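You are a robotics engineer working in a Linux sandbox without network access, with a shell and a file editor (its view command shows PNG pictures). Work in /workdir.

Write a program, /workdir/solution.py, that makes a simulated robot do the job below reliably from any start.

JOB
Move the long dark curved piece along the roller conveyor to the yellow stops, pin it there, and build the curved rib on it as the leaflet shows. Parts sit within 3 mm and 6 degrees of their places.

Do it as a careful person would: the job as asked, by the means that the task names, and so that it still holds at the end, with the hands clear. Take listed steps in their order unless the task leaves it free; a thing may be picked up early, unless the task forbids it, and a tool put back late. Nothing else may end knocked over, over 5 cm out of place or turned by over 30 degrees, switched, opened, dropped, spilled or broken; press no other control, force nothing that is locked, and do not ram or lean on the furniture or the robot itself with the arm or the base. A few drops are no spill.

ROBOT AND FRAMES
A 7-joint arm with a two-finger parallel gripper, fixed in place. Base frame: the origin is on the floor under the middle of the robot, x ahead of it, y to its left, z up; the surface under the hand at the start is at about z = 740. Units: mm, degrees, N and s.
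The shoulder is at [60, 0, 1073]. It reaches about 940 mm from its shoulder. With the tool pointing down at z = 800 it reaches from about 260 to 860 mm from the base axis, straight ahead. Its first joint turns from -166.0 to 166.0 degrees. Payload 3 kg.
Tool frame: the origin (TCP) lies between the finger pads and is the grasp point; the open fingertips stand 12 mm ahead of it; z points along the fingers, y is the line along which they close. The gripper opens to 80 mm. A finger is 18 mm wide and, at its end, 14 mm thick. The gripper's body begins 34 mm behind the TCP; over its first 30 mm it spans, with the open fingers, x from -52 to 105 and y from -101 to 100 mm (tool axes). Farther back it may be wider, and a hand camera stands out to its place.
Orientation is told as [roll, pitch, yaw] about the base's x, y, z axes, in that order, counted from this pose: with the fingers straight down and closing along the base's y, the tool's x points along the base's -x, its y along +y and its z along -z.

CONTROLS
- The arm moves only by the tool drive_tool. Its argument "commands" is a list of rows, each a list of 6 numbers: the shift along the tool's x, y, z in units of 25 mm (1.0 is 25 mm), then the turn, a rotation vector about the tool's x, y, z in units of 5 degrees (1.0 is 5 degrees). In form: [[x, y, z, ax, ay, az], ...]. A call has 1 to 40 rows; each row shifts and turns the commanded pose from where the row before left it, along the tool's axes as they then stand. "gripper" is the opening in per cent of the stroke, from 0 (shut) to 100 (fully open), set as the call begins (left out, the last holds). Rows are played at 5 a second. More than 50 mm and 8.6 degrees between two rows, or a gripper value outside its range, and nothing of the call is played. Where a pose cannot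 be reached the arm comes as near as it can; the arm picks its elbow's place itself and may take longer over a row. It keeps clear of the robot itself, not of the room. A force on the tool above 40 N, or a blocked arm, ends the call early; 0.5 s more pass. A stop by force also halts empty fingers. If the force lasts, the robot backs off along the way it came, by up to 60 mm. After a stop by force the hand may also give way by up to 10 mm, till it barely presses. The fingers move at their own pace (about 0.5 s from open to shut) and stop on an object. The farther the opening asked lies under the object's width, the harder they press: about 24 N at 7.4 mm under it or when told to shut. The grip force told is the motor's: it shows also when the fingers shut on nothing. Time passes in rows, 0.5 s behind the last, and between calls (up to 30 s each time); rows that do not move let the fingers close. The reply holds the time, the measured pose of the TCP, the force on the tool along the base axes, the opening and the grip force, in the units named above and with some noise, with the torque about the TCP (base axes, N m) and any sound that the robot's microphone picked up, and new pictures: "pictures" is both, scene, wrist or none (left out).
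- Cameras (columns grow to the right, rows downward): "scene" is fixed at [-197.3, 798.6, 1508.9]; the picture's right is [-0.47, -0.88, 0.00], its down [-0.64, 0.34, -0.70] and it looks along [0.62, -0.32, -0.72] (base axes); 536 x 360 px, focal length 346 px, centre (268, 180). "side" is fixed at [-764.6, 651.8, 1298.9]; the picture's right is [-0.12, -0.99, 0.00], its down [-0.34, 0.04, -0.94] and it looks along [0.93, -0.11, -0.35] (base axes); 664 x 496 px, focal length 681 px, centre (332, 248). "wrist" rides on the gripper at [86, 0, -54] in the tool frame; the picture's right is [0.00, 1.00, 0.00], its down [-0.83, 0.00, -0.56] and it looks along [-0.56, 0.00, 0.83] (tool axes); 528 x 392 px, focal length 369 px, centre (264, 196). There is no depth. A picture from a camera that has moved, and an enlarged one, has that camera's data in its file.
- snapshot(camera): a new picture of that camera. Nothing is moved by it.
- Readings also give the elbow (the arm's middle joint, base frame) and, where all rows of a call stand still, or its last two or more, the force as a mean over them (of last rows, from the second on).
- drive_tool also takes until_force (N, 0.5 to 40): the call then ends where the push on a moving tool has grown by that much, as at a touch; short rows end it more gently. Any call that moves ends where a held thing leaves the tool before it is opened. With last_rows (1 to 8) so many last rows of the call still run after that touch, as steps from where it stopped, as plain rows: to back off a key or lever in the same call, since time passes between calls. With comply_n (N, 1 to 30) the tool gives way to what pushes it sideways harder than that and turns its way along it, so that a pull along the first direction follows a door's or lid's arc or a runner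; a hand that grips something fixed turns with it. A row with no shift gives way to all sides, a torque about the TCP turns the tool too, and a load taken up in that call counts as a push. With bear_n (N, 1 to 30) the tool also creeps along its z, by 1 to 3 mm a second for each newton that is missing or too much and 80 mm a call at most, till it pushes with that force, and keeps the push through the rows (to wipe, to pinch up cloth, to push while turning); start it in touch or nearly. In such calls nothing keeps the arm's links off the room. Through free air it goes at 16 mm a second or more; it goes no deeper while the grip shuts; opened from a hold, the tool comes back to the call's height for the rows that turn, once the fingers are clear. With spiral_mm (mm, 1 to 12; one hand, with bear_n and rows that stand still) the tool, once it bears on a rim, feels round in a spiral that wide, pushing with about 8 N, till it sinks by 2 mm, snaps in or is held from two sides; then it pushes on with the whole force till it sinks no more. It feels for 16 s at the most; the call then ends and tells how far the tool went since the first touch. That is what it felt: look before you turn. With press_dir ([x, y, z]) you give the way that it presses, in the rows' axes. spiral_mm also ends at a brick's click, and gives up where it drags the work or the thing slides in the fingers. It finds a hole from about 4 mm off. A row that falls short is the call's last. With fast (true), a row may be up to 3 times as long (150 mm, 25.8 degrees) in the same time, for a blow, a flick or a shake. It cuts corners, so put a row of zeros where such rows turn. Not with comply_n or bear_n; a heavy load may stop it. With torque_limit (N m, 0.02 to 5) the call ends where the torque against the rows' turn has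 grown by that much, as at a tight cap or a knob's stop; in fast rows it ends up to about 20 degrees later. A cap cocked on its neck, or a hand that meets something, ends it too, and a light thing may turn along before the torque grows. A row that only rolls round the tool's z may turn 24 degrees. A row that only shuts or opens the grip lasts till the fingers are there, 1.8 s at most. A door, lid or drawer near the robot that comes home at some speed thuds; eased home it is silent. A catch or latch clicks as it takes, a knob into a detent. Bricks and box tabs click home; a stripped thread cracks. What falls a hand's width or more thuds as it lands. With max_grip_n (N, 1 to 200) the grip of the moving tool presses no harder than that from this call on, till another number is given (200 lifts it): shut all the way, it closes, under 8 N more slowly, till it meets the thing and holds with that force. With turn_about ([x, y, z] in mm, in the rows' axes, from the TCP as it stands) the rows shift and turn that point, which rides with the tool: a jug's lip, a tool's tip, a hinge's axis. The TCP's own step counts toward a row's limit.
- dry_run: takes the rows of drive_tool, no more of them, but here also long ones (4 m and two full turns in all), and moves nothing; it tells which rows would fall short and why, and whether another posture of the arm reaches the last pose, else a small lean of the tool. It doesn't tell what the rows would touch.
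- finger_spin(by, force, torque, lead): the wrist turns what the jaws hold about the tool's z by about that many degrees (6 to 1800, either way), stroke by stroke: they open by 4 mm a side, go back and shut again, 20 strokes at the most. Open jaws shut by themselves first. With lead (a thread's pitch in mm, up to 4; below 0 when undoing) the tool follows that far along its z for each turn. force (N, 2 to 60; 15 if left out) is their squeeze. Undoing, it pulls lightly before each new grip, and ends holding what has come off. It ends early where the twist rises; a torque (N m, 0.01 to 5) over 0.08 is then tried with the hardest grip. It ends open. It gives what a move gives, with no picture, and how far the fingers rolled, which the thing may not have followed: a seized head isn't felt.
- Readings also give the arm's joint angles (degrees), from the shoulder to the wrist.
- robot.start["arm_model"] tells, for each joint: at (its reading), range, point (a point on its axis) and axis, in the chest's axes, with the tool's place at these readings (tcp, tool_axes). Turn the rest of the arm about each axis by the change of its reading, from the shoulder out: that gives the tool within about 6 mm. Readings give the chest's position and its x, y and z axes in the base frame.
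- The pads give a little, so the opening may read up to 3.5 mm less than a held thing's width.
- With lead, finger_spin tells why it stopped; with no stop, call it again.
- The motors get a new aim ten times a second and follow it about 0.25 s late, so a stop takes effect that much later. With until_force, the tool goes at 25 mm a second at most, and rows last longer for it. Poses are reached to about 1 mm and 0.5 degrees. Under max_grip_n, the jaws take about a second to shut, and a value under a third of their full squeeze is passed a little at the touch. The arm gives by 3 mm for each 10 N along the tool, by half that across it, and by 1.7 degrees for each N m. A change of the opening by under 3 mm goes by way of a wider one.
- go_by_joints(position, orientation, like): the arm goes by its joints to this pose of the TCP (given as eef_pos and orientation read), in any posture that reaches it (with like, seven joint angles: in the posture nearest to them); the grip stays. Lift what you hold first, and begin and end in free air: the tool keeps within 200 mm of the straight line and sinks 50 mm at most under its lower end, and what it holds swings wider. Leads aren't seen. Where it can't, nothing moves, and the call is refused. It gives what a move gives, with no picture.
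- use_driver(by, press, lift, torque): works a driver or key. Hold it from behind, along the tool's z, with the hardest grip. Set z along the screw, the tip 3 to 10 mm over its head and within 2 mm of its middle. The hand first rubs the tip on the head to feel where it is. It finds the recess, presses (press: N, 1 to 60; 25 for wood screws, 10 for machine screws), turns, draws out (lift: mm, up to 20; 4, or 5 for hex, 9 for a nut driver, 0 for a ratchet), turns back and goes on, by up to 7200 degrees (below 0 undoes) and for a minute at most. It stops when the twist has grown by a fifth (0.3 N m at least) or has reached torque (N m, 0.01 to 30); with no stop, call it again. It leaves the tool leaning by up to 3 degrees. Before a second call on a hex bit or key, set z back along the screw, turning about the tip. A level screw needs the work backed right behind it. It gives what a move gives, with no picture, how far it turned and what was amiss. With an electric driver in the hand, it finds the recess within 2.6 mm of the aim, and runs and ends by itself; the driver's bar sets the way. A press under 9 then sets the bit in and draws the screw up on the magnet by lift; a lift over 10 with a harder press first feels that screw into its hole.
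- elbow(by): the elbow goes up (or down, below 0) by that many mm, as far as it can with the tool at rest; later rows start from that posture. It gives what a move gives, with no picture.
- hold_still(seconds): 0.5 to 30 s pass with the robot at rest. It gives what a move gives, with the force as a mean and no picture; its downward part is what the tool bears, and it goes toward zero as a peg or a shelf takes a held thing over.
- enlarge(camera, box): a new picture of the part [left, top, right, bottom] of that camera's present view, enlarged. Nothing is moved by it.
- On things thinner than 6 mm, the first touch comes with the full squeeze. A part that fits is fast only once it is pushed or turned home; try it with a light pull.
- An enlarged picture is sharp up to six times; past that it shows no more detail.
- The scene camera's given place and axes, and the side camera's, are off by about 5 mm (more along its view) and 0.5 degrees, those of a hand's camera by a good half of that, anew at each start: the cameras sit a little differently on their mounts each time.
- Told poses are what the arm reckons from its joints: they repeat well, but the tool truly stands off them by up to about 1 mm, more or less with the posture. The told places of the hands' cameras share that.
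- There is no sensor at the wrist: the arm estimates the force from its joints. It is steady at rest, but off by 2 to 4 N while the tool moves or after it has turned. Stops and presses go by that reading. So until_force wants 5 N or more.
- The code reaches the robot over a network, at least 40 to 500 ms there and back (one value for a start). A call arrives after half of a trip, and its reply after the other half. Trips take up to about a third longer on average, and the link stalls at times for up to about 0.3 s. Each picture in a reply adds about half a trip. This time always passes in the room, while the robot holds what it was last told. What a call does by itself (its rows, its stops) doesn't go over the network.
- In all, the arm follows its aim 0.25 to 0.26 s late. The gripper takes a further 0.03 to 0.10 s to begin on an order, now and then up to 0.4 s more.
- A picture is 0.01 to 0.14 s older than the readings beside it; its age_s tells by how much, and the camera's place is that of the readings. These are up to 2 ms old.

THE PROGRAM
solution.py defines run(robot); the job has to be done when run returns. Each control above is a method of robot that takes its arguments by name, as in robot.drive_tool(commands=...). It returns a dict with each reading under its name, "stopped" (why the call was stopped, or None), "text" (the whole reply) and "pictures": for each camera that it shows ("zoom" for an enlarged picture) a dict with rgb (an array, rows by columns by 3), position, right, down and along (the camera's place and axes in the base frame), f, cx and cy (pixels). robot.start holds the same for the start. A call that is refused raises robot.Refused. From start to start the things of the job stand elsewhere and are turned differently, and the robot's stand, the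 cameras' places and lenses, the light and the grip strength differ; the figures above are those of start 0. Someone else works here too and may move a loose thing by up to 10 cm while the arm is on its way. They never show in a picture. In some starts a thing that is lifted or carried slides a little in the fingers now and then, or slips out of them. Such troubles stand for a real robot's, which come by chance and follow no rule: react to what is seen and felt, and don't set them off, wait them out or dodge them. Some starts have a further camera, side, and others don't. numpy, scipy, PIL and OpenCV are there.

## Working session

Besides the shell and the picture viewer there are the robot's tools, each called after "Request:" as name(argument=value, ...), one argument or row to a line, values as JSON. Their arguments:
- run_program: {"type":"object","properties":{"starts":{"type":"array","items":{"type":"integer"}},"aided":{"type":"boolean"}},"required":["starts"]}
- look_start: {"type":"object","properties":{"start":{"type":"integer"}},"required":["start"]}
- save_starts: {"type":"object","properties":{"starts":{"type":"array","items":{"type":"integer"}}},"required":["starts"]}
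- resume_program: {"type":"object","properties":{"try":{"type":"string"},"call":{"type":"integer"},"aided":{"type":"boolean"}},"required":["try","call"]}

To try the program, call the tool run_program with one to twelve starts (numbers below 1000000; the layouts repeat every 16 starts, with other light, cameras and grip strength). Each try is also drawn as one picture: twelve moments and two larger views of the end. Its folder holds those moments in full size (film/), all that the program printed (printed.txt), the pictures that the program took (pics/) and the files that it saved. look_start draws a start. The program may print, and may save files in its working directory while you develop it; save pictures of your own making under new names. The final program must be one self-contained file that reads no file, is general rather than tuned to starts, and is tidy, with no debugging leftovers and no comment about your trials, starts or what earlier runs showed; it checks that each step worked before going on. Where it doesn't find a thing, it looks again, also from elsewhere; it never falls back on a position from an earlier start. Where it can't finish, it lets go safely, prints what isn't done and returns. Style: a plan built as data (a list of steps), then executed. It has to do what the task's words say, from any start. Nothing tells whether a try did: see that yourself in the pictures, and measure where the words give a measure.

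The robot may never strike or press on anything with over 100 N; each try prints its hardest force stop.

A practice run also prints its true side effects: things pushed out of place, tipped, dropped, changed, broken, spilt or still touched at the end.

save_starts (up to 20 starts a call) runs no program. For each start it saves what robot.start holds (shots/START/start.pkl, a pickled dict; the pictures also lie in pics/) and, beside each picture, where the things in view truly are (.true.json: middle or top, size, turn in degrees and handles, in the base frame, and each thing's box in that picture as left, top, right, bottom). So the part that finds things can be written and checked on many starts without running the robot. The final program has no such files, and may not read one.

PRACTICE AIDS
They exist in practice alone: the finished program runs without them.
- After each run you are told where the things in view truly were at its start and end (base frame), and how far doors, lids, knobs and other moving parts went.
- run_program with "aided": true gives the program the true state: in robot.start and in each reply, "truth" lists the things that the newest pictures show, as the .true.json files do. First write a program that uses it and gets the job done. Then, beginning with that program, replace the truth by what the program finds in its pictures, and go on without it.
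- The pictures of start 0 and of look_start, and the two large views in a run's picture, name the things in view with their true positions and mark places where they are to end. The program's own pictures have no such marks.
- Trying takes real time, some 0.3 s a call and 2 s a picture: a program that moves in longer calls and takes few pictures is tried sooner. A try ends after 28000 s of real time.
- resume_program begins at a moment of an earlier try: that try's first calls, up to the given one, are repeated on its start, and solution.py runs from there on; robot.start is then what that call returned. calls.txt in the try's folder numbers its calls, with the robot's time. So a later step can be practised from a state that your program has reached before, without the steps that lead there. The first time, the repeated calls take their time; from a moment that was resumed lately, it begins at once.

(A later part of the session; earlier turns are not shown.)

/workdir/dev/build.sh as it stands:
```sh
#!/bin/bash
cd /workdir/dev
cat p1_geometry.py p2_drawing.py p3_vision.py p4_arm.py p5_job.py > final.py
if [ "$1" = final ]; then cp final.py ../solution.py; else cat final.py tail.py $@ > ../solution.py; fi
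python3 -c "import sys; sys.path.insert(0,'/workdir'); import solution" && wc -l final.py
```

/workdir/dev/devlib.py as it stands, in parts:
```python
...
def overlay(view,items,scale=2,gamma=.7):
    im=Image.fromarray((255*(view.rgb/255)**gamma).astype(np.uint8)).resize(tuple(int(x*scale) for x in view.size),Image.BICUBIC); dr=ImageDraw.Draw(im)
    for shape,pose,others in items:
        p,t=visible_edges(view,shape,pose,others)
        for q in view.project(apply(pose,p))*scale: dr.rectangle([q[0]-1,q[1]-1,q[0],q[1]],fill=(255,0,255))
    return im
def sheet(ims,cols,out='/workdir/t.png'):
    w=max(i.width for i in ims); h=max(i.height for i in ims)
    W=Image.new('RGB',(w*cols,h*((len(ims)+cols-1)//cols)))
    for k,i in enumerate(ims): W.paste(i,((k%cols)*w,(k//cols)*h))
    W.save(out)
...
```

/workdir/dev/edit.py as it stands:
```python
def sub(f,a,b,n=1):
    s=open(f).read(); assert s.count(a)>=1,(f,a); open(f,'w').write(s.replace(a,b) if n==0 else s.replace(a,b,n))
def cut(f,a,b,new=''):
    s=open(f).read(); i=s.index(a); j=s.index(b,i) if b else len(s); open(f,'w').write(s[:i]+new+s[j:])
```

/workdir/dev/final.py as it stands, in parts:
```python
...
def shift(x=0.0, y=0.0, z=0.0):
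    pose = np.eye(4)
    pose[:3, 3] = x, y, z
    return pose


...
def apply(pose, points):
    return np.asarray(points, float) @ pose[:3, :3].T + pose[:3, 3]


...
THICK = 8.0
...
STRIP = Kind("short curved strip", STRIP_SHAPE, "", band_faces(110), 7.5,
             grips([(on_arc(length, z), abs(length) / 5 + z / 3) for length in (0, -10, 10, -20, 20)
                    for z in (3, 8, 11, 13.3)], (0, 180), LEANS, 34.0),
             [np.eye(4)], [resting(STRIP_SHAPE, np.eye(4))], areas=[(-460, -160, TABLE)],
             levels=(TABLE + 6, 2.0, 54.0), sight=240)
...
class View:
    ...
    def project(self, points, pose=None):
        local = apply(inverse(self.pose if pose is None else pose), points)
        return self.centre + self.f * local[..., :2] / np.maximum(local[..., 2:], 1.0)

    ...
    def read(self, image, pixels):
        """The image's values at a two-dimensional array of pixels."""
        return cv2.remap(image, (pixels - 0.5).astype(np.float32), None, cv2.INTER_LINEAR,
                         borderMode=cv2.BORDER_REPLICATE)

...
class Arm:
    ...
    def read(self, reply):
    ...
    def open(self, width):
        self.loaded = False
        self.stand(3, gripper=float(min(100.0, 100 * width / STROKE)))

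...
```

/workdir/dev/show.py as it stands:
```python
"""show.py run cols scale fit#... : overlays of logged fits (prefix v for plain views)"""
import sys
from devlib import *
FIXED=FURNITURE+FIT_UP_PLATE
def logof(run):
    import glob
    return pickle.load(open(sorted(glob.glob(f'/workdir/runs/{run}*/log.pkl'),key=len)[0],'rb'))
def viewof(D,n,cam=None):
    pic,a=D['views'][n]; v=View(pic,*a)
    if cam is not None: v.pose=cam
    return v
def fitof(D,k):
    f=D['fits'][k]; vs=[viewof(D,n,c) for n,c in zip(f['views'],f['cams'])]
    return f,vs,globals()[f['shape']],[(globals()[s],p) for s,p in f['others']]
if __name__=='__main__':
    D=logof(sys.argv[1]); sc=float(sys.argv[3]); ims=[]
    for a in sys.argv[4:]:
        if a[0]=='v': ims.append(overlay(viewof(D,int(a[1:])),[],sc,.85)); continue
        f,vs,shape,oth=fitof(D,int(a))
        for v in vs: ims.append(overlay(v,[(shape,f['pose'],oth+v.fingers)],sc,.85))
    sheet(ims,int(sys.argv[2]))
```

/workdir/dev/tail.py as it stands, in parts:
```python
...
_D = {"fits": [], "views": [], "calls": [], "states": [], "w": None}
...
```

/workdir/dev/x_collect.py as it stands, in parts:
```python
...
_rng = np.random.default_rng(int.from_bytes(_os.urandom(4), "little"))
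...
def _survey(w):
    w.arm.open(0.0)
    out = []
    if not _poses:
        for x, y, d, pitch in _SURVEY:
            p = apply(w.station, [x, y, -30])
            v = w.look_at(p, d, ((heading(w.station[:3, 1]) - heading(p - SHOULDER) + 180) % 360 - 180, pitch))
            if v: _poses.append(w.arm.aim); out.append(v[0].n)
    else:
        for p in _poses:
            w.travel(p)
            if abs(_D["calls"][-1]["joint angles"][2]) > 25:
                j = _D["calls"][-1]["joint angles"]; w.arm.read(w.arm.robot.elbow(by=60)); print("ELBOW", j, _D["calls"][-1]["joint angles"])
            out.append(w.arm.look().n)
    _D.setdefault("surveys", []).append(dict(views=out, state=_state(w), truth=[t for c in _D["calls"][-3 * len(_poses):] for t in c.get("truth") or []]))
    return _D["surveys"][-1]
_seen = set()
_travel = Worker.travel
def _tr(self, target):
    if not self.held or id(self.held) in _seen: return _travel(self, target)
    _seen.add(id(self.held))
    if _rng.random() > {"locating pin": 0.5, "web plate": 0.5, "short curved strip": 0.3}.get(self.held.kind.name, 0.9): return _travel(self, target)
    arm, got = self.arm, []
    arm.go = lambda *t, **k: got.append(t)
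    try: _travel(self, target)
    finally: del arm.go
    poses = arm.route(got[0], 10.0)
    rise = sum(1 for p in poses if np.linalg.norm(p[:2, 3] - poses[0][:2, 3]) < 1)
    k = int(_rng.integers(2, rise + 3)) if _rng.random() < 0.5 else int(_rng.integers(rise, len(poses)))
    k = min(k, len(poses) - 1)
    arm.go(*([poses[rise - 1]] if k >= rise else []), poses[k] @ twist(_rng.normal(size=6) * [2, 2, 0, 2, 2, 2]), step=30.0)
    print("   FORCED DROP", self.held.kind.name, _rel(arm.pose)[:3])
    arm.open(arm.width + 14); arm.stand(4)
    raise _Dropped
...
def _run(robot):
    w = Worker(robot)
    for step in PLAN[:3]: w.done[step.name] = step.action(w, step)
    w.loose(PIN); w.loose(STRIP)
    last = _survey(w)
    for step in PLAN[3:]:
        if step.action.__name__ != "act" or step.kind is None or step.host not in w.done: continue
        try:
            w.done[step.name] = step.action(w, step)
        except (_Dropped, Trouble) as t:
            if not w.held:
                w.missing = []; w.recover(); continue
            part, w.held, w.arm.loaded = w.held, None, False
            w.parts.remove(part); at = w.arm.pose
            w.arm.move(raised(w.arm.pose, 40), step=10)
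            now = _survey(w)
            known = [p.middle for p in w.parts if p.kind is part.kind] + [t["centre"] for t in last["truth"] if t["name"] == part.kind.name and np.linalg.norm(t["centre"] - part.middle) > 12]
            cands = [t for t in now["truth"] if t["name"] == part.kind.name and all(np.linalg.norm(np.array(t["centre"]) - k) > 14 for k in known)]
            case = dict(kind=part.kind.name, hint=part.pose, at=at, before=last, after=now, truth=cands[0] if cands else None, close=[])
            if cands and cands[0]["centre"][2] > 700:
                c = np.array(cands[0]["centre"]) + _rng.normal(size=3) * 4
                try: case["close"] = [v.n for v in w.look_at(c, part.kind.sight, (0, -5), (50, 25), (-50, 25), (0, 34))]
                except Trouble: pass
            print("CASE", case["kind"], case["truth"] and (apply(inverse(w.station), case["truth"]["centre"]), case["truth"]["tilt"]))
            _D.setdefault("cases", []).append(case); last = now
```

Request:
run_program(
  starts=[2,9],
  aided=true,
)

```text
start 2: the program ran to its end; ended at 696 s after 328 calls; force stops 0; side effects: none; picture: runs/024_start2/film.png
truly, at the start (base frame, mm): long dark curved piece middle [292.0, 695.0, 792.0], turned -45.0 degrees; short curved strip middle [149.0, 591.0, 756.0], turned -42.0 degrees; web plate middle [298.0, 466.0, 771.0], turned 45.0 degrees; web plate middle [330.0, 433.0, 771.0], turned 45.0 degrees; web plate middle [363.0, 401.0, 771.0], turned 45.0 degrees; web plate middle [395.0, 368.0, 771.0], turned 45.0 degrees; fixing lug middle [455.0, 308.0, 764.0], turned 45.0 degrees; lifting eye middle [488.0, 276.0, 773.0], turned 45.0 degrees; fixing lug middle [520.0, 243.0, 764.0], turned 45.0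 degrees; locating pin middle [348.0, 301.0, 764.0], turned 148.0 degrees; locating pin middle [462.0, 368.0, 764.0], turned -176.0 degrees; conveyor roller middle [449.0, 555.0, 776.0], turned to 0.0 degrees (shut 0.0, open 360.0); conveyor roller middle [421.0, 583.0, 776.0], turned to 0.0 degrees (shut 0.0, open 360.0); conveyor roller middle [393.0, 612.0, 776.0], turned to 0.0 degrees (shut 0.0, open 360.0); conveyor roller middle [364.0, 640.0, 776.0], turned to -0.0 degrees (shut 0.0, open 360.0); conveyor roller middle [336.0, 668.0, 776.0], turned to -0.0 degrees (shut 0.0, open 360.0)
truly, at the end (base frame, mm): long dark curved piece middle [605.0, 399.0, 792.0], turned -45.0 degrees; short curved strip middle [612.0, 405.0, 840.0], turned -45.0 degrees; web plate middle [677.0, 336.0, 816.0], turned 33.0 degrees; web plate middle [638.0, 387.0, 816.0], turned 41.0 degrees; web plate middle [593.0, 432.0, 816.0], turned 49.0 degrees; web plate middle [542.0, 470.0, 816.0], turned 57.0 degrees; fixing lug middle [488.0, 338.0, 757.0], turned -137.0 degrees; lifting eye middle [581.0, 387.0, 791.0], turned 47.0 degrees; fixing lug middle [614.0, 218.0, 743.0], turned -42.0 degrees; locating pin middle [489.0, 500.0, 800.0], turned 153.0 degrees; locating pin middle [705.0, 283.0, 800.0], turned 163.0 degrees; conveyor roller middle [449.0, 555.0, 776.0], turned to 1480.1 degrees (shut 0.0, open 360.0); conveyor roller middle [421.0, 583.0, 776.0], turned to 394.1 degrees (shut 0.0, open 360.0); conveyor roller middle [393.0, 612.0, 776.0], turned to 218.8 degrees (shut 0.0, open 360.0); conveyor roller middle [364.0, 640.0, 776.0], turned to 182.8 degrees (shut 0.0, open 360.0); conveyor roller middle [336.0, 668.0, 776.0], turned to 188.8 degrees (shut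 0.0, open 360.0)
truly, parts that move: conveyor roller turns from 0 (shut) to 360 (open) degrees: 0 at the start, 0 to 1480.1 on the way, 1480.1 at the end; conveyor roller turns from 0 (shut) to 360 (open) degrees: 0 at the start, -0.3 to 394.1 on the way, 394.1 at the end; conveyor roller turns from 0 (shut) to 360 (open) degrees: 0 at the start, -0.1 to 218.8 on the way, 218.8 at the end; conveyor roller turns from 0 (shut) to 360 (open) degrees: -0 at the start, -0.2 to 182.8 on the way, 182.8 at the end; conveyor roller turns from 0 (shut) to 360 (open) degrees: -0 at the start, -0.2 to 188.8 on the way, 188.8 at the end; conveyor roller turns from 0 (shut) to 360 (open) degrees: 0 at the start, 0 to 1480.1 on the way, 1480.1 at the end; conveyor roller turns from 0 (shut) to 360 (open) degrees: -0 at the start, -0.1 to 181.2 on the way, 181.2 at the end; conveyor roller turns from 0 (shut) to 360 (open) degrees: -0.4 at the start, -0.4 to 201.1 on the way, 201.1 at the end
 -0.4]  
CASE lifting eye (array([   5.01, -158.88,    0.31]), 0)
.                                                                                                                                                                                                                                                                                                                                                                                                                                                                                                                                                                                                                                                                                                                                                                                                                                                                                                                                                                                                                                                                                                                                                                                                                                                                                                                                                                                        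                                                                                                                                                                                                                                                                                                                                                                                                                                                                                                                                                                                                                                                                                                                                                                                                                                                                                                                                                                                                    .
SLIPS [] TROUBLES [] LEFT ['check the pins and webs', 'lug 1', 'lug 2', 'lifting eye', 'check the rib'] cpu 51 calls 309 views 106

start 9: the program ran to its end; ended at 611 s after 333 calls; force stops 0; side effects: none; picture: runs/024_start9/film.png
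truly, at the start (base frame, mm): long dark curved piece middle [433.0, 695.0, 792.0], turned -45.0 degrees; short curved strip middle [311.0, 634.0, 756.0], turned -39.0 degrees; web plate middle [439.0, 466.0, 771.0], turned 45.0 degrees; web plate middle [472.0, 433.0, 771.0], turned 45.0 degrees; web plate middle [504.0, 401.0, 771.0], turned 45.0 degrees; web plate middle [537.0, 368.0, 771.0], turned 45.0 degrees; fixing lug middle [597.0, 308.0, 764.0], turned 45.0 degrees; lifting eye middle [629.0, 276.0, 773.0], turned 45.0 degrees; fixing lug middle [662.0, 243.0, 764.0], turned 45.0 degrees; locating pin middle [586.0, 447.0, 768.0], turned -127.0 degrees; locating pin middle [701.0, 92.0, 764.0], turned -97.0 degrees
truly, at the end (base frame, mm): long dark curved piece middle [744.0, 398.0, 792.0], turned -46.0 degrees; short curved strip middle [751.0, 405.0, 840.0], turned -46.0 degrees; web plate middle [683.0, 450.0, 799.0], turned 53.0 degrees; web plate middle [733.0, 432.0, 816.0], turned 48.0 degrees; web plate middle [778.0, 386.0, 816.0], turned 40.0 degrees; web plate middle [815.0, 334.0, 816.0], turned 32.0 degrees; fixing lug middle [596.0, 308.0, 764.0], turned 45.0 degrees; lifting eye middle [595.0, 245.0, 758.0], turned -136.0 degrees; fixing lug middle [686.0, 322.0, 746.0], turned -13.0 degrees; locating pin middle [630.0, 500.0, 800.0], turned -108.0 degrees; locating pin middle [702.0, 93.0, 764.0], turned -99.0 degrees; conveyor roller middle [591.0, 555.0, 776.0], turned to 1499.5 degrees (shut 0.0, open 360.0); conveyor roller middle [562.0, 583.0, 776.0], turned to 851.7 degrees (shut 0.0, open 360.0); conveyor roller middle [534.0, 612.0, 776.0], turned to 787.3 degrees (shut 0.0, open 360.0); conveyor roller middle [506.0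, 640.0, 776.0], turned to 811.3 degrees (shut 0.0, open 360.0); conveyor roller middle [477.0, 668.0, 776.0], turned to 776.2 degrees (shut 0.0, open 360.0)
truly, parts that move: conveyor roller turns from 0 (shut) to 360 (open) degrees: 0 at the start, 0 to 1499.5 on the way, 1499.5 at the end; conveyor roller turns from 0 (shut) to 360 (open) degrees: 0 at the start, -1 to 851.7 on the way, 851.7 at the end; conveyor roller turns from 0 (shut) to 360 (open) degrees: 0 at the start, -0.6 to 787.3 on the way, 787.3 at the end; conveyor roller turns from 0 (shut) to 360 (open) degrees: 0 at the start, 0 to 0 on the way, 0 at the end; conveyor roller turns from 0 (shut) to 360 (open) degrees: -0 at the start, -0.8 to 811.3 on the way, 811.3 at the end; conveyor roller turns from 0 (shut) to 360 (open) degrees: -0 at the start, -0.5 to 776.2 on the way, 776.2 at the end; conveyor roller turns from 0 (shut) to 360 (open) degrees: -0 at the start, -0.6 to 737.3 on the way, 737.3 at the end; conveyor roller turns from 0 (shut) to 360 (open) degrees: -0.4 at the start, -0.4 to 606.5 on the way, 606.5 at the end
                                                                                                                                                                                                                                                                                                                                                                                                                                                                                                                                                                                                                                                                                                                                                                                                                                                                                                                                                                                                                                                                                                                                                                                                                                                                                                                           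                                                                                                                                                                                                                                                                                                                                                                                                                                                                                                                                                                                                                                                                                                                                                                                                                                                                                                                                                                                                                                                               .
SLIPS [] TROUBLES ['lug 1: the fingers did not close on the fixing lug'] LEFT ['pin 1', 'web 4', 'check the pins and webs', 'lug 1', 'lug 2', 'lifting eye', 'check the rib'] cpu 30 calls 289 views 95
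```

```bash
cd /workdir/dev; grep -h "CASE\|ELBOW\|FORCED" /workdir/runs/024_start*/printed.txt | cut -c1-200; python3 - <<'E'
from show import *
D=logof('024_start2'); print([s['views'] for s in D['surveys']])
sheet([overlay(viewof(D,n),[],0.8,.85) for n in D['surveys'][0]['views']+D['surveys'][-1]['views'][3:5]],3)
E
```

```text
   FORCED DROP fixing lug [ 60.03  -7.66 116.31]
ELBOW [58.2, 32.0, 34.9, 79.0, -5.2, 87.0, 46.6] [65.1, 29.8, 25.1, 79.2, -0.1, 86.7, 43.6]
CASE fixing lug (array([  50.97, -159.61,   -9.69]), 0)
   FORCED DROP fixing lug [ -45.32 -138.06  109.51]
ELBOW [63.7, 30.2, 26.9, 79.1, -0.8, 86.7, 44.1] [63.6, 30.1, 26.9, 79.2, -0.7, 86.6, 44.0]
CASE fixing lug (array([ -40.95, -159.56,   -9.69]), 0)
   FORCED DROP lifting eye [  6.42 -31.95 118.61]
ELBOW [64.4, 29.6, 26.0, 79.7, -0.2, 86.2, 43.7] [64.6, 29.9, 25.9, 79.2, -0.5, 86.8, 43.9]
CASE lifting eye (array([   5.01, -158.88,    0.31]), 0)
   FORCED DROP locating pin [ 185.14 -236.46   64.59]
ELBOW [54.6, 37.2, 27.6, 68.1, -6.6, 93.1, 35.0] [54.6, 37.2, 27.6, 68.1, -6.6, 93.0, 35.0]
CASE locating pin (array([ 185.63, -238.65,   -8.51]), 0)
   FORCED DROP web plate [-109.37   -2.12  101.19]
ELBOW [56.1, 37.1, 25.2, 67.4, -5.1, 93.2, 34.0] [70.4, 35.0, 3.4, 67.4, 6.6, 93.4, 27.8]
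CASE web plate (array([-263.99, -158.91,   -1.51]), 0)
   FORCED DROP fixing lug [ -7.2  -68.43 109.69]
CASE fixing lug (array([  49.96, -159.29,  -22.51]), 0)
   FORCED DROP lifting eye [   5.77 -155.63   63.09]
CASE lifting eye (array([   4.71, -159.24,  -13.51]), 0)
[[42, 43, 44, 45, 46, 47, 48], [71, 72, 73, 74, 75, 76, 77], [83, 84, 85, 86, 87, 88, 89], [95, 96, 97, 98, 99, 100, 101]]
```

View /workdir/t.png

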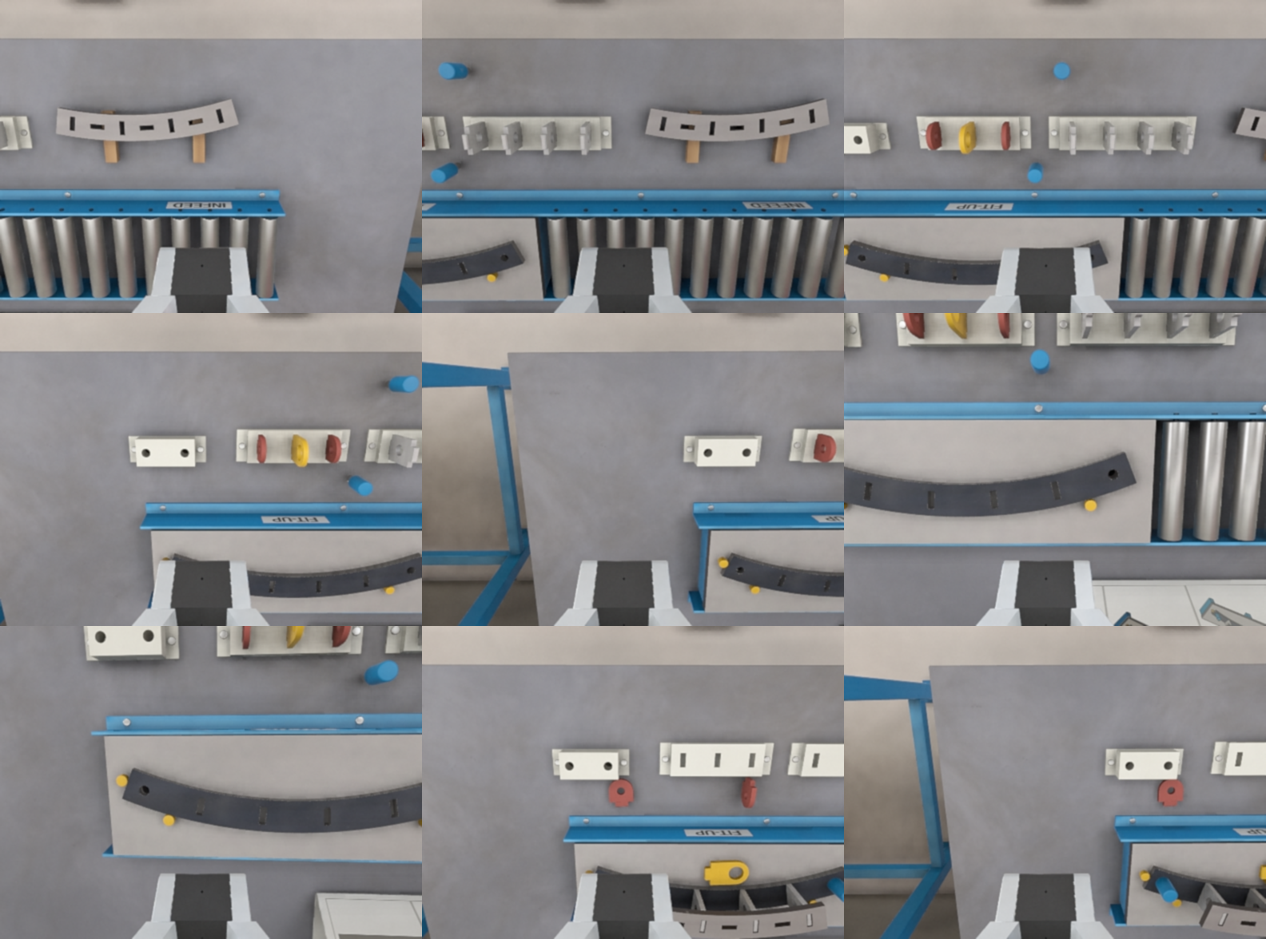

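```bash
cd /workdir/dev; python3 - <<'E'
from edit import *
sub('x_collect.py','''    w.arm.open(0.0)
    out = []''','''    w.arm.open(0.0)
    out = []; n0 = len(_D["calls"])''')
sub('x_collect.py','_D["calls"][-3 * len(_poses):]','_D["calls"][n0:]')
sub('x_collect.py','> 25:','> 35:')
sub('x_collect.py','''{"locating pin": 0.5, "web plate": 0.5, "short curved strip": 0.3}.get(self.held.kind.name, 0.9)''','''{"locating pin": 0.5, "web plate": 0.75, "short curved strip": 0.4}.get(self.held.kind.name, 0.9)''')
sub('x_collect.py','''        try:
            w.done[step.name] = step.action(w, step)''','''        if step.kind is STRIP and sum(k.startswith("web") for k in w.done) < 2: step = replace(step, seat=shift(z=THICK + 40)); _ALWAYS.append(1)
        try:
            w.done[step.name] = step.action(w, step)''')
sub('x_collect.py','    if _rng.random() > {','    if not _ALWAYS and _rng.random() > {')
sub('x_collect.py','_seen = set()','_seen = set(); _ALWAYS = []')
E
./build.sh x_collect.py
python3 - <<'E'
from show import *
D=logof('024_start2'); S=D['surveys'][0]['state']['station']
def ortho(v,x0,x1,y0,y1,z,s=4):
    x,y=np.meshgrid(np.arange(x0,x1,1/s),np.arange(y1,y0,-1/s))
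    im=v.read(v.rgb,v.project(apply(S,np.dstack([x,y,np.full(x.shape,z)])))).clip(0,255).astype(np.uint8)
    im=Image.fromarray(im); d=ImageDraw.Draw(im)
    for gx in range(int(np.ceil(x0/20))*20,x1,20):
        d.line([(gx-x0)*s,0,(gx-x0)*s,8],fill=(255,0,0)); d.text(((gx-x0)*s+2,8),str(gx),fill=(255,0,0))
        for gy in range(int(np.ceil(y0/20))*20,y1,20): d.ellipse([(gx-x0)*s-1,(y1-gy)*s-1,(gx-x0)*s+1,(y1-gy)*s+1],fill=(255,0,0))
    for gy in range(int(np.ceil(y0/20))*20,y1,20): d.text((2,(y1-gy)*s-5),str(gy),fill=(255,0,0))
    return im
sheet([ortho(viewof(D,46),110,260,-200,110,-45,2.7),ortho(viewof(D,48),110,260,-200,110,-3,2.7),ortho(viewof(D,42),-700,-550,-200,110,-45,2.7)],3)
E
```

```text
1366 final.py
```

View /workdir/t.png

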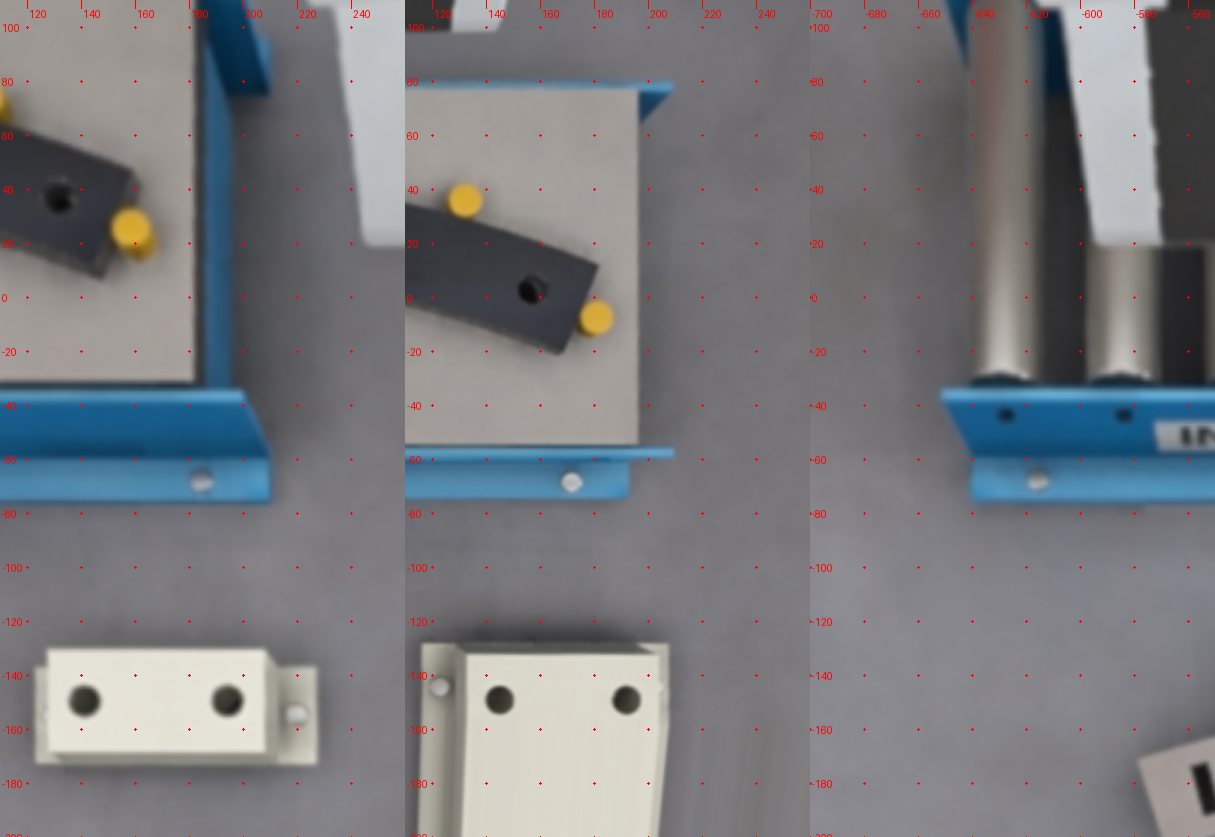

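Request:
run_program(
  starts=[3,7,8,11,13,0],
  aided=true,
)

```text
start 3: the program ran to its end; ended at 650 s after 358 calls; force stops 0; side effects: none; picture: runs/025_start3/film.png
truly, at the start (base frame, mm): long dark curved piece middle [292.0, 695.0, 792.0], turned -45.0 degrees; short curved strip middle [165.0, 616.0, 756.0], turned -53.0 degrees; web plate middle [298.0, 466.0, 771.0], turned 45.0 degrees; web plate middle [330.0, 433.0, 771.0], turned 45.0 degrees; web plate middle [363.0, 401.0, 771.0], turned 45.0 degrees; web plate middle [395.0, 368.0, 771.0], turned 45.0 degrees; fixing lug middle [455.0, 308.0, 764.0], turned 45.0 degrees; lifting eye middle [488.0, 276.0, 773.0], turned 45.0 degrees; fixing lug middle [520.0, 243.0, 764.0], turned 45.0 degrees; locating pin middle [510.0, 186.0, 764.0], turned 52.0 degrees; locating pin middle [537.0, 116.0, 764.0], turned 36.0 degrees
truly, at the end (base frame, mm): long dark curved piece middle [605.0, 399.0, 792.0], turned -45.0 degrees; short curved strip middle [612.0, 406.0, 840.0], turned -45.0 degrees; web plate middle [677.0, 336.0, 816.0], turned 33.0 degrees; web plate middle [338.0, 432.0, 778.0], turned 47.0 degrees; web plate middle [375.0, 403.0, 778.0], turned 48.0 degrees; web plate middle [542.0, 471.0, 816.0], turned 57.0 degrees; fixing lug middle [569.0, 453.0, 857.0], turned 143.0 degrees; lifting eye middle [593.0, 458.0, 798.0], turned -44.0 degrees; fixing lug middle [554.0, 271.0, 760.0], turned 65.0 degrees; locating pin middle [705.0, 284.0, 800.0], turned 51.0 degrees; locating pin middle [489.0, 500.0, 800.0], turned 63.0 degrees; conveyor roller middle [449.0, 555.0, 776.0], turned to 1495.2 degrees (shut 0.0, open 360.0); conveyor roller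 middle [421.0, 583.0, 776.0], turned to 811.8 degrees (shut 0.0, open 360.0); curved rib leaflet middle [608.0, 726.0, 873.0], turned -43.0 degrees; conveyor roller middle [392.0, 612.0, 776.0], turned to 803.2 degrees (shut 0.0, open 360.0); conveyor roller middle [364.0, 640.0, 776.0], turned to 798.1 degrees (shut 0.0, open 360.0)
truly, parts that move: conveyor roller turns from 0 (shut) to 360 (open) degrees: 0 at the start, 0 to 1495.2 on the way, 1495.2 at the end; conveyor roller turns from 0 (shut) to 360 (open) degrees: 0 at the start, 0 to 811.8 on the way, 811.8 at the end; conveyor roller turns from 0 (shut) to 360 (open) degrees: 0 at the start, 0 to 803.2 on the way, 803.2 at the end; conveyor roller turns from 0 (shut) to 360 (open) degrees: 0 at the start, 0 to 1495.2 on the way, 1495.2 at the end; conveyor roller turns from 0 (shut) to 360 (open) degrees: -0 at the start, -0.3 to 798.1 on the way, 798.1 at the end; conveyor roller turns from 0 (shut) to 360 (open) degrees: -0 at the start, -1 to 745.1 on the way, 745.1 at the end; conveyor roller turns from 0 (shut) to 360 (open) degrees: -0 at the start, -0.9 to 798.4 on the way, 798.4 at the end; conveyor roller turns from 0 (shut) to 360 (open) degrees: -0.4 at the start, -0.4 to 598.8 on the way, 598.8 at the end
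fting eye (array([-50.07,  43.48,   8.84]), 75)
.                                                                                                                                                                                                                                                                                                                                                                                                                                                                                                                                                                                                                                                                                                                                                                                                                                                                                                                                                                                                                                                                                                                                                                                                                                                                                                                                                                                                                                                                                                                                                                                                                                                                                                                                                                                                                                                                                                                                                                                                                                                                                                                                                                                                                                                                                                                                                                                            .
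SLIPS [] TROUBLES [] LEFT ['pin 2', 'web 2', 'web 3', 'check the pins and webs', 'lug 1', 'lifting eye', 'check the rib'] cpu 46 calls 339 views 120

start 7: the program ran to its end; ended at 559 s after 301 calls; force stops 0; side effects: none; picture: runs/025_start7/film.png
truly, at the start (base frame, mm): long dark curved piece middle [257.0, 730.0, 792.0], turned -45.0 degrees; short curved strip middle [94.0, 604.0, 753.0], turned -37.0 degrees; web plate middle [262.0, 501.0, 771.0], turned 45.0 degrees; web plate middle [295.0, 469.0, 771.0], turned 45.0 degrees; web plate middle [327.0, 436.0, 771.0], turned 45.0 degrees; web plate middle [360.0, 404.0, 771.0], turned 45.0 degrees; fixing lug middle [420.0, 344.0, 764.0], turned 45.0 degrees; lifting eye middle [453.0, 311.0, 773.0], turned 45.0 degrees; fixing lug middle [485.0, 279.0, 764.0], turned 45.0 degrees; locating pin middle [668.0, 164.0, 764.0], turned 81.0 degrees; locating pin middle [409.0, 275.0, 764.0], turned 149.0 degrees; conveyor roller middle [414.0, 590.0, 776.0], turned to 0.0 degrees (shut 0.0, open 360.0); conveyor roller middle [385.0, 619.0, 776.0], turned to 0.0 degrees (shut 0.0, open 360.0); conveyor roller middle [357.0, 647.0, 776.0], turned to 0.0 degrees (shut 0.0, open 360.0); conveyor roller middle [329.0, 675.0, 776.0], turned to -0.0 degrees (shut 0.0, open 360.0); conveyor roller middle [301.0, 704.0, 776.0], turned to -0.0 degrees (shut 0.0, open 360.0)
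truly, at the end (base frame, mm): 
truly, parts that move: conveyor roller turns from 0 (shut) to 360 (open) degrees: 0 at the start, 0 to 1492.5 on the way, 1492.5 at the end; conveyor roller turns from 0 (shut) to 360 (open) degrees: 0 at the start, 0 to 783.9 on the way, 783.9 at the end; conveyor roller turns from 0 (shut) to 360 (open) degrees: 0 at the start, 0 to 732.9 on the way, 732.9 at the end; conveyor roller turns from 0 (shut) to 360 (open) degrees: -0 at the start, -0 to 743.2 on the way, 743.2 at the end; conveyor roller turns from 0 (shut) to 360 (open) degrees: -0 at the start, -0 to 778.7 on the way, 778.7 at the end; conveyor roller turns from 0 (shut) to 360 (open) degrees: 0 at the start, 0 to 0 on the way, 0 at the end; conveyor roller turns from 0 (shut) to 360 (open) degrees: -0 at the start, -0 to 756.9 on the way, 756.9 at the end; conveyor roller turns from 0 (shut) to 360 (open) degrees: -0.4 at the start, -0.4 to 615.4 on the way, 615.4 at the end
                                                                                                                                                                                                                                                                                                                                                                                                                                                                                                                                                                                                                                                                                                                                                                                                                                                                                                                                                                                                                                                                                                                                                                                                                                                                                                                                                                                                                                                              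                                                                                                                                                                                                                                                                                                                                                                                                                                                                                                                                                                                                                                                                                                                                                                                                                                                                                                                            .
SLIPS [] TROUBLES [] LEFT ['pin 1', 'pin 2', 'web 1', 'web 2', 'web 3', 'web 4', 'check the pins and webs', 'short strip', 'lug 1', 'lug 2', 'lifting eye', 'check the rib'] cpu 19 calls 286 views 104

start 8: the program ran to its end; ended at 522 s after 265 calls; force stops 0; side effects: none; picture: runs/025_start8/film.png
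truly, at the start (base frame, mm): long dark curved piece middle [327.0, 801.0, 792.0], turned -45.0 degrees; short curved strip middle [179.0, 664.0, 753.0], turned -55.0 degrees; web plate middle [333.0, 572.0, 771.0], turned 45.0 degrees; web plate middle [366.0, 539.0, 771.0], turned 45.0 degrees; web plate middle [398.0, 507.0, 771.0], turned 45.0 degrees; web plate middle [431.0, 474.0, 771.0], turned 45.0 degrees; fixing lug middle [491.0, 414.0, 764.0], turned 45.0 degrees; lifting eye middle [523.0, 382.0, 773.0], turned 45.0 degrees; fixing lug middle [556.0, 349.0, 764.0], turned 45.0 degrees; locating pin middle [498.0, 294.0, 764.0], turned 90.0 degrees; locating pin middle [617.0, 186.0, 764.0], turned 93.0 degrees
truly, at the end (base frame, mm): long dark curved piece middle [640.0, 506.0, 792.0], turned -45.0 degrees; short curved strip middle [100.0, 693.0, 744.0], turned -48.0 degrees; web plate middle [712.0, 443.0, 816.0], turned 33.0 degrees; web plate middle [545.0, 432.0, 743.0], turned 153.0 degrees; web plate middle [453.0, 531.0, 743.0], turned 107.0 degrees; web plate middle [495.0, 478.0, 743.0], turned -9.0 degrees; fixing lug middle [491.0, 414.0, 764.0], turned 45.0 degrees; lifting eye middle [523.0, 382.0, 773.0], turned 45.0 degrees; fixing lug middle [556.0, 349.0, 764.0], turned 45.0 degrees; locating pin middle [525.0, 606.0, 800.0], turned 109.0 degrees; locating pin middle [646.0, 123.0, 750.0], turned 179.0 degrees; conveyor roller middle [343.0, 802.0, 776.0], turned to 721.2 degrees (shut 0.0, open 360.0); conveyor roller middle [315.0, 831.0, 776.0], turned to 602.4 degrees (shut 0.0, open 360.0); conveyor roller middle [371.0, 774.0, 776.0], turned to 753.7 degrees (shut 0.0, open 360.0); conveyor roller middle [287.0, 859.0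, 776.0], turned to 437.0 degrees (shut 0.0, open 360.0); conveyor roller middle [400.0, 746.0, 776.0], turned to 743.0 degrees (shut 0.0, open 360.0)
truly, parts that move: conveyor roller turns from 0 (shut) to 360 (open) degrees: 0 at the start, 0 to 1525.6 on the way, 1525.6 at the end; conveyor roller turns from 0 (shut) to 360 (open) degrees: 0 at the start, -1.1 to 801.2 on the way, 801.2 at the end; conveyor roller turns from 0 (shut) to 360 (open) degrees: 0 at the start, -0.4 to 743.5 on the way, 743.5 at the end; conveyor roller turns from 0 (shut) to 360 (open) degrees: 0 at the start, 0 to 0 on the way, 0 at the end; conveyor roller turns from 0 (shut) to 360 (open) degrees: -0 at the start, -0.7 to 743 on the way, 743 at the end; conveyor roller turns from 0 (shut) to 360 (open) degrees: -0 at the start, -1 to 753.7 on the way, 753.7 at the end; conveyor roller turns from 0 (shut) to 360 (open) degrees: -0 at the start, -0 to 721.2 on the way, 721.2 at the end; conveyor roller turns from 0 (shut) to 360 (open) degrees: -0.4 at the start, -0.4 to 602.4 on the way, 602.4 at the end
                                                                                                                                                                                                                                                                                                                                                                                                                                                                                                                                                                                                                                                                                                                                                                                                                                                                                                                                                                                                                                                                                                                                                                                                                                                                                                                                        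                                                                                                                                                                                                                                                                                                                                                                                                                                                                                                                                                                                                                                                                                                                                                                                                                                                                                                                                                                                                      .
SLIPS [] TROUBLES ['short strip: the short curved strip is not where it should be'] LEFT ['pin 1', 'web 2', 'web 3', 'web 4', 'check the pins and webs', 'short strip', 'lug 1', 'lug 2', 'lifting eye', 'check the rib'] cpu 30 calls 250 views 92

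start 11: the program ran to its end; ended at 466 s after 264 calls; force stops 0; side effects: none; picture: runs/025_start11/film.png
truly, at the start (base frame, mm): long dark curved piece middle [292.0, 695.0, 792.0], turned -45.0 degrees; short curved strip middle [139.0, 552.0, 751.0], turned -57.0 degrees; web plate middle [298.0, 466.0, 771.0], turned 45.0 degrees; web plate middle [330.0, 433.0, 771.0], turned 45.0 degrees; web plate middle [363.0, 401.0, 771.0], turned 45.0 degrees; web plate middle [395.0, 368.0, 771.0], turned 45.0 degrees; fixing lug middle [455.0, 308.0, 764.0], turned 45.0 degrees; lifting eye middle [488.0, 276.0, 773.0], turned 45.0 degrees; fixing lug middle [520.0, 243.0, 764.0], turned 45.0 degrees; locating pin middle [400.0, 297.0, 764.0], turned -136.0 degrees; locating pin middle [589.0, 241.0, 764.0], turned 177.0 degrees; conveyor roller middle [449.0, 555.0, 776.0], turned to 0.0 degrees (shut 0.0, open 360.0); conveyor roller middle [421.0, 583.0, 776.0], turned to 0.0 degrees (shut 0.0, open 360.0); conveyor roller middle [392.0, 612.0, 776.0], turned to 0.0 degrees (shut 0.0, open 360.0); conveyor roller middle [364.0, 640.0, 776.0], turned to -0.0 degrees (shut 0.0, open 360.0); conveyor roller middle [336.0, 668.0, 776.0], turned to -0.0 degrees (shut 0.0, open 360.0)
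truly, at the end (base frame, mm): long dark curved piece middle [605.0, 399.0, 792.0], turned -45.0 degrees; short curved strip middle [418.0, 432.0, 770.0], turned -43.0 degrees; web plate middle [604.0, 325.0, 805.0], turned -155.0 degrees; web plate middle [293.0, 367.0, 743.0], turned -70.0 degrees; web plate middle [593.0, 433.0, 816.0], turned 49.0 degrees; web plate middle [441.0, 403.0, 757.0], turned -63.0 degrees; fixing lug middle [455.0, 308.0, 764.0], turned 45.0 degrees; lifting eye middle [488.0, 276.0, 773.0], turned 45.0 degrees; fixing lug middle [520.0, 243.0, 764.0], turned 45.0 degrees; locating pin middle [705.0, 284.0, 800.0], turned -157.0 degrees; locating pin middle [489.0, 500.0, 800.0], turned -164.0 degrees; conveyor roller middle [449.0, 555.0, 776.0], turned to 1447.6 degrees (shut 0.0, open 360.0); conveyor roller middle [421.0, 583.0, 776.0], turned to 709.2 degrees (shut 0.0, open 360.0); conveyor roller middle [392.0, 612.0, 776.0], turned to 706.0 degrees (shut 0.0, open 360.0); conveyor roller middle [364.0, 640.0, 776.0], turned to 742.7 degrees (shut 0.0, open 360.0); conveyor roller middle [336.0, 668.0, 776.0], turned to 760.9 degrees (shut 0.0, open 360.0)
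truly, parts that move: conveyor roller turns from 0 (shut) to 360 (open) degrees: 0 at the start, 0 to 1447.6 on the way, 1447.6 at the end; conveyor roller turns from 0 (shut) to 360 (open) degrees: 0 at the start, 0 to 709.2 on the way, 709.2 at the end; conveyor roller turns from 0 (shut) to 360 (open) degrees: 0 at the start, 0 to 706 on the way, 706 at the end; conveyor roller turns from 0 (shut) to 360 (open) degrees: -0 at the start, -0 to 742.7 on the way, 742.7 at the end; conveyor roller turns from 0 (shut) to 360 (open) degrees: -0 at the start, -0 to 760.9 on the way, 760.9 at the end; conveyor roller turns from 0 (shut) to 360 (open) degrees: 0 at the start, 0 to 0 on the way, 0 at the end; conveyor roller turns from 0 (shut) to 360 (open) degrees: -0 at the start, -0 to 741.5 on the way, 741.5 at the end; conveyor roller turns from 0 (shut) to 360 (open) degrees: -0.4 at the start, -0.4 to 613.1 on the way, 613.1 at the end
  -99.01,  -18.76]), 13)
.                                                                                                                                                                                                                                                                                                                                                                                                                                                                                                                                                                                                                                                                                                                                                                                                                                                                                                                                                                                                                                                                                                                                                                                                                                                                                                                                                                                                                                                                             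                                                                                                                                                                                                                                                                                                                                                                                                                                                                                                                                                                                                                                                                                                                                                                                                                                                                                                               .
SLIPS [] TROUBLES [] LEFT ['web 1', 'web 2', 'web 4', 'check the pins and webs', 'short strip', 'lug 1', 'lug 2', 'lifting eye', 'check the rib'] cpu 21 calls 249 views 88

start 13: the program ran to its end; ended at 533 s after 302 calls; force stops 0; side effects: none; picture: runs/025_start13/film.png
truly, at the start (base frame, mm): long dark curved piece middle [398.0, 660.0, 792.0], turned -45.0 degrees; short curved strip middle [247.0, 609.0, 756.0], turned -55.0 degrees; web plate middle [404.0, 431.0, 771.0], turned 45.0 degrees; web plate middle [436.0, 398.0, 771.0], turned 45.0 degrees; web plate middle [469.0, 365.0, 771.0], turned 45.0 degrees; web plate middle [501.0, 333.0, 771.0], turned 45.0 degrees; fixing lug middle [562.0, 273.0, 764.0], turned 45.0 degrees; lifting eye middle [594.0, 240.0, 773.0], turned 45.0 degrees; fixing lug middle [627.0, 208.0, 764.0], turned 45.0 degrees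; locating pin middle [758.0, 146.0, 749.0], turned -45.0 degrees; locating pin middle [490.0, 264.0, 764.0], turned 161.0 degrees; conveyor roller middle [357.0, 718.0, 776.0], turned to -0.0 degrees (shut 0.0, open 360.0); conveyor roller middle [329.0, 746.0, 776.0], turned to -0.0 degrees (shut 0.0, open 360.0); conveyor roller middle [386.0, 689.0, 776.0], turned to -0.4 degrees (shut 0.0, open 360.0); conveyor roller middle [301.0, 774.0, 776.0], turned to -0.0 degrees (shut 0.0, open 360.0); conveyor roller middle [414.0, 661.0, 776.0], turned to -0.0 degrees (shut 0.0, open 360.0)
truly, at the end (base frame, mm): long dark curved piece middle [711.0, 364.0, 792.0], turned -45.0 degrees; short curved strip middle [268.0, 593.0, 756.0], turned -52.0 degrees; web plate middle [683.0, 214.0, 745.0], turned 137.0 degrees; web plate middle [392.0, 311.0, 743.0], turned -90.0 degrees; web plate middle [547.0, 354.0, 743.0], turned 47.0 degrees; web plate middle [506.0, 229.0, 757.0], turned -149.0 degrees; fixing lug middle [562.0, 273.0, 764.0], turned 45.0 degrees; lifting eye middle [594.0, 240.0, 773.0], turned 45.0 degrees; fixing lug middle [627.0, 209.0, 764.0], turned 46.0 degrees; locating pin middle [747.0, 169.0, 750.0], turned 128.0 degrees; locating pin middle [811.0, 248.0, 800.0], turned 156.0 degrees; conveyor roller middle [357.0, 718.0, 776.0], turned to 437.8 degrees (shut 0.0, open 360.0); conveyor roller middle [386.0, 689.0, 776.0], turned to 602.6 degrees (shut 0.0, open 360.0); conveyor roller middle [329.0, 746.0, 776.0], turned to 266.7 degrees (shut 0.0, open 360.0); conveyor roller middle [414.0, 661.0, 776.0], turned to 751.0 degrees (shut 0.0, open 360.0); conveyor roller middle [301.0, 774.0, 776.0], turned to 116.5 degrees (shut 0.0, open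 360.0)
truly, parts that move: conveyor roller turns from 0 (shut) to 360 (open) degrees: -0 at the start, -0 to 437.8 on the way, 437.8 at the end; conveyor roller turns from 0 (shut) to 360 (open) degrees: -0 at the start, -0 to 266.7 on the way, 266.7 at the end; conveyor roller turns from 0 (shut) to 360 (open) degrees: -0.4 at the start, -0.4 to 602.6 on the way, 602.6 at the end; conveyor roller turns from 0 (shut) to 360 (open) degrees: -0 at the start, -0 to 116.5 on the way, 116.5 at the end; conveyor roller turns from 0 (shut) to 360 (open) degrees: -0 at the start, -0.8 to 751 on the way, 751 at the end; conveyor roller turns from 0 (shut) to 360 (open) degrees: 0 at the start, 0 to 1447 on the way, 1447 at the end; conveyor roller turns from 0 (shut) to 360 (open) degrees: 0 at the start, 0 to 802.4 on the way, 802.4 at the end; conveyor roller turns from 0 (shut) to 360 (open) degrees: 0 at the start, 0 to 742.1 on the way, 742.1 at the end
), 0)
.                                                                                                                                                                                                                                                                                                                                                                                                                                                                                                                                                                                                                                                                                                                                                                                                                                                                                                                                                                                                                                                                                                                                                                                                                                                                                                                                                                                                                                                                                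                                                                                                                                                                                                                                                                                                                                                                                                                                                                                                                                                                                                                                                                                                                                                                                                                                                                                                            .
SLIPS [] TROUBLES [] LEFT ['pin 2', 'web 1', 'web 2', 'web 3', 'web 4', 'check the pins and webs', 'short strip', 'lug 1', 'lug 2', 'lifting eye', 'check the rib'] cpu 20 calls 287 views 106

start 0: the program ran to its end; ended at 506 s after 293 calls; force stops 0; side effects: rib web4 on the floor; picture: runs/025_start0/film.png
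truly, at the start (base frame, mm): long dark curved piece middle [327.0, 730.0, 792.0], turned -45.0 degrees; short curved strip middle [153.0, 597.0, 744.0], turned -50.0 degrees; web plate middle [333.0, 501.0, 771.0], turned 45.0 degrees; web plate middle [366.0, 469.0, 771.0], turned 45.0 degrees; web plate middle [398.0, 436.0, 771.0], turned 45.0 degrees; web plate middle [431.0, 404.0, 771.0], turned 45.0 degrees; fixing lug middle [491.0, 344.0, 764.0], turned 45.0 degrees; lifting eye middle [523.0, 311.0, 773.0], turned 45.0 degrees; fixing lug middle [556.0, 278.0, 764.0], turned 45.0 degrees; locating pin middle [623.0, 265.0, 764.0], turned -60.0 degrees; locating pin middle [556.0, 178.0, 764.0], turned -176.0 degrees
truly, at the end (base frame, mm): long dark curved piece middle [641.0, 434.0, 792.0], turned -45.0 degrees; short curved strip middle [197.0, 567.0, 750.0], turned -45.0 degrees; web plate middle [444.0, 294.0, 743.0], turned -31.0 degrees; web plate middle [451.0, 456.0, 767.0], turned 43.0 degrees; web plate middle [373.0, 400.0, 758.0], turned -135.0 degrees; web plate middle [229.0, 203.0, 3.0], turned 161.0 degrees; fixing lug middle [488.0, 347.0, 764.0], turned 45.0 degrees; lifting eye middle [523.0, 311.0, 773.0], turned 45.0 degrees; fixing lug middle [556.0, 278.0, 764.0], turned 45.0 degrees; locating pin middle [748.0, 326.0, 812.0], turned -69.0 degrees; locating pin middle [525.0, 535.0, 800.0], turned -156.0 degrees; conveyor roller middle [343.0, 732.0, 776.0], turned to 758.4 degrees (shut 0.0, open 360.0); conveyor roller middle [315.0, 760.0, 776.0], turned to 609.7 degrees (shut 0.0, open 360.0); conveyor roller middle [371.0, 703.0, 776.0], turned to 813.1 degrees (shut 0.0, open 360.0); conveyor roller middle [287.0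, 788.0, 776.0], turned to 445.8 degrees (shut 0.0, open 360.0); conveyor roller middle [400.0, 675.0, 776.0], turned to 829.2 degrees (shut 0.0, open 360.0)
truly, parts that move: conveyor roller turns from 0 (shut) to 360 (open) degrees: 0 at the start, 0 to 1496 on the way, 1496 at the end; conveyor roller turns from 0 (shut) to 360 (open) degrees: 0 at the start, 0 to 838.5 on the way, 838.5 at the end; conveyor roller turns from 0 (shut) to 360 (open) degrees: 0 at the start, 0 to 801.7 on the way, 801.7 at the end; conveyor roller turns from 0 (shut) to 360 (open) degrees: 0 at the start, 0 to 1496 on the way, 1496 at the end; conveyor roller turns from 0 (shut) to 360 (open) degrees: -0 at the start, -0.1 to 829.2 on the way, 829.2 at the end; conveyor roller turns from 0 (shut) to 360 (open) degrees: -0 at the start, -0.4 to 813.1 on the way, 813.1 at the end; conveyor roller turns from 0 (shut) to 360 (open) degrees: -0 at the start, -0.6 to 758.4 on the way, 758.4 at the end; conveyor roller turns from 0 (shut) to 360 (open) degrees: -0.4 at the start, -0.4 to 609.7 on the way, 609.7 at the end
                                                                                                                                                                                                                                                                                                                                                                                                                                                                                                                                                                                                                                                                                                                                                                                                                                                                                                                                                                                                                                                                                                                                                                                                                                                                                                                             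                                                                                                                                                                                                                                                                                                                                                                                                                                                                                                                                                                                                                                                                                                                                                                                                                                                                                                                                                                                                                                                         .
SLIPS ['short strip'] TROUBLES [] LEFT ['pin 1', 'web 1', 'web 2', 'web 3', 'web 4', 'check the pins and webs', 'short strip', 'lug 1', 'lug 2', 'lifting eye', 'check the rib'] cpu 19 calls 278 views 102
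```

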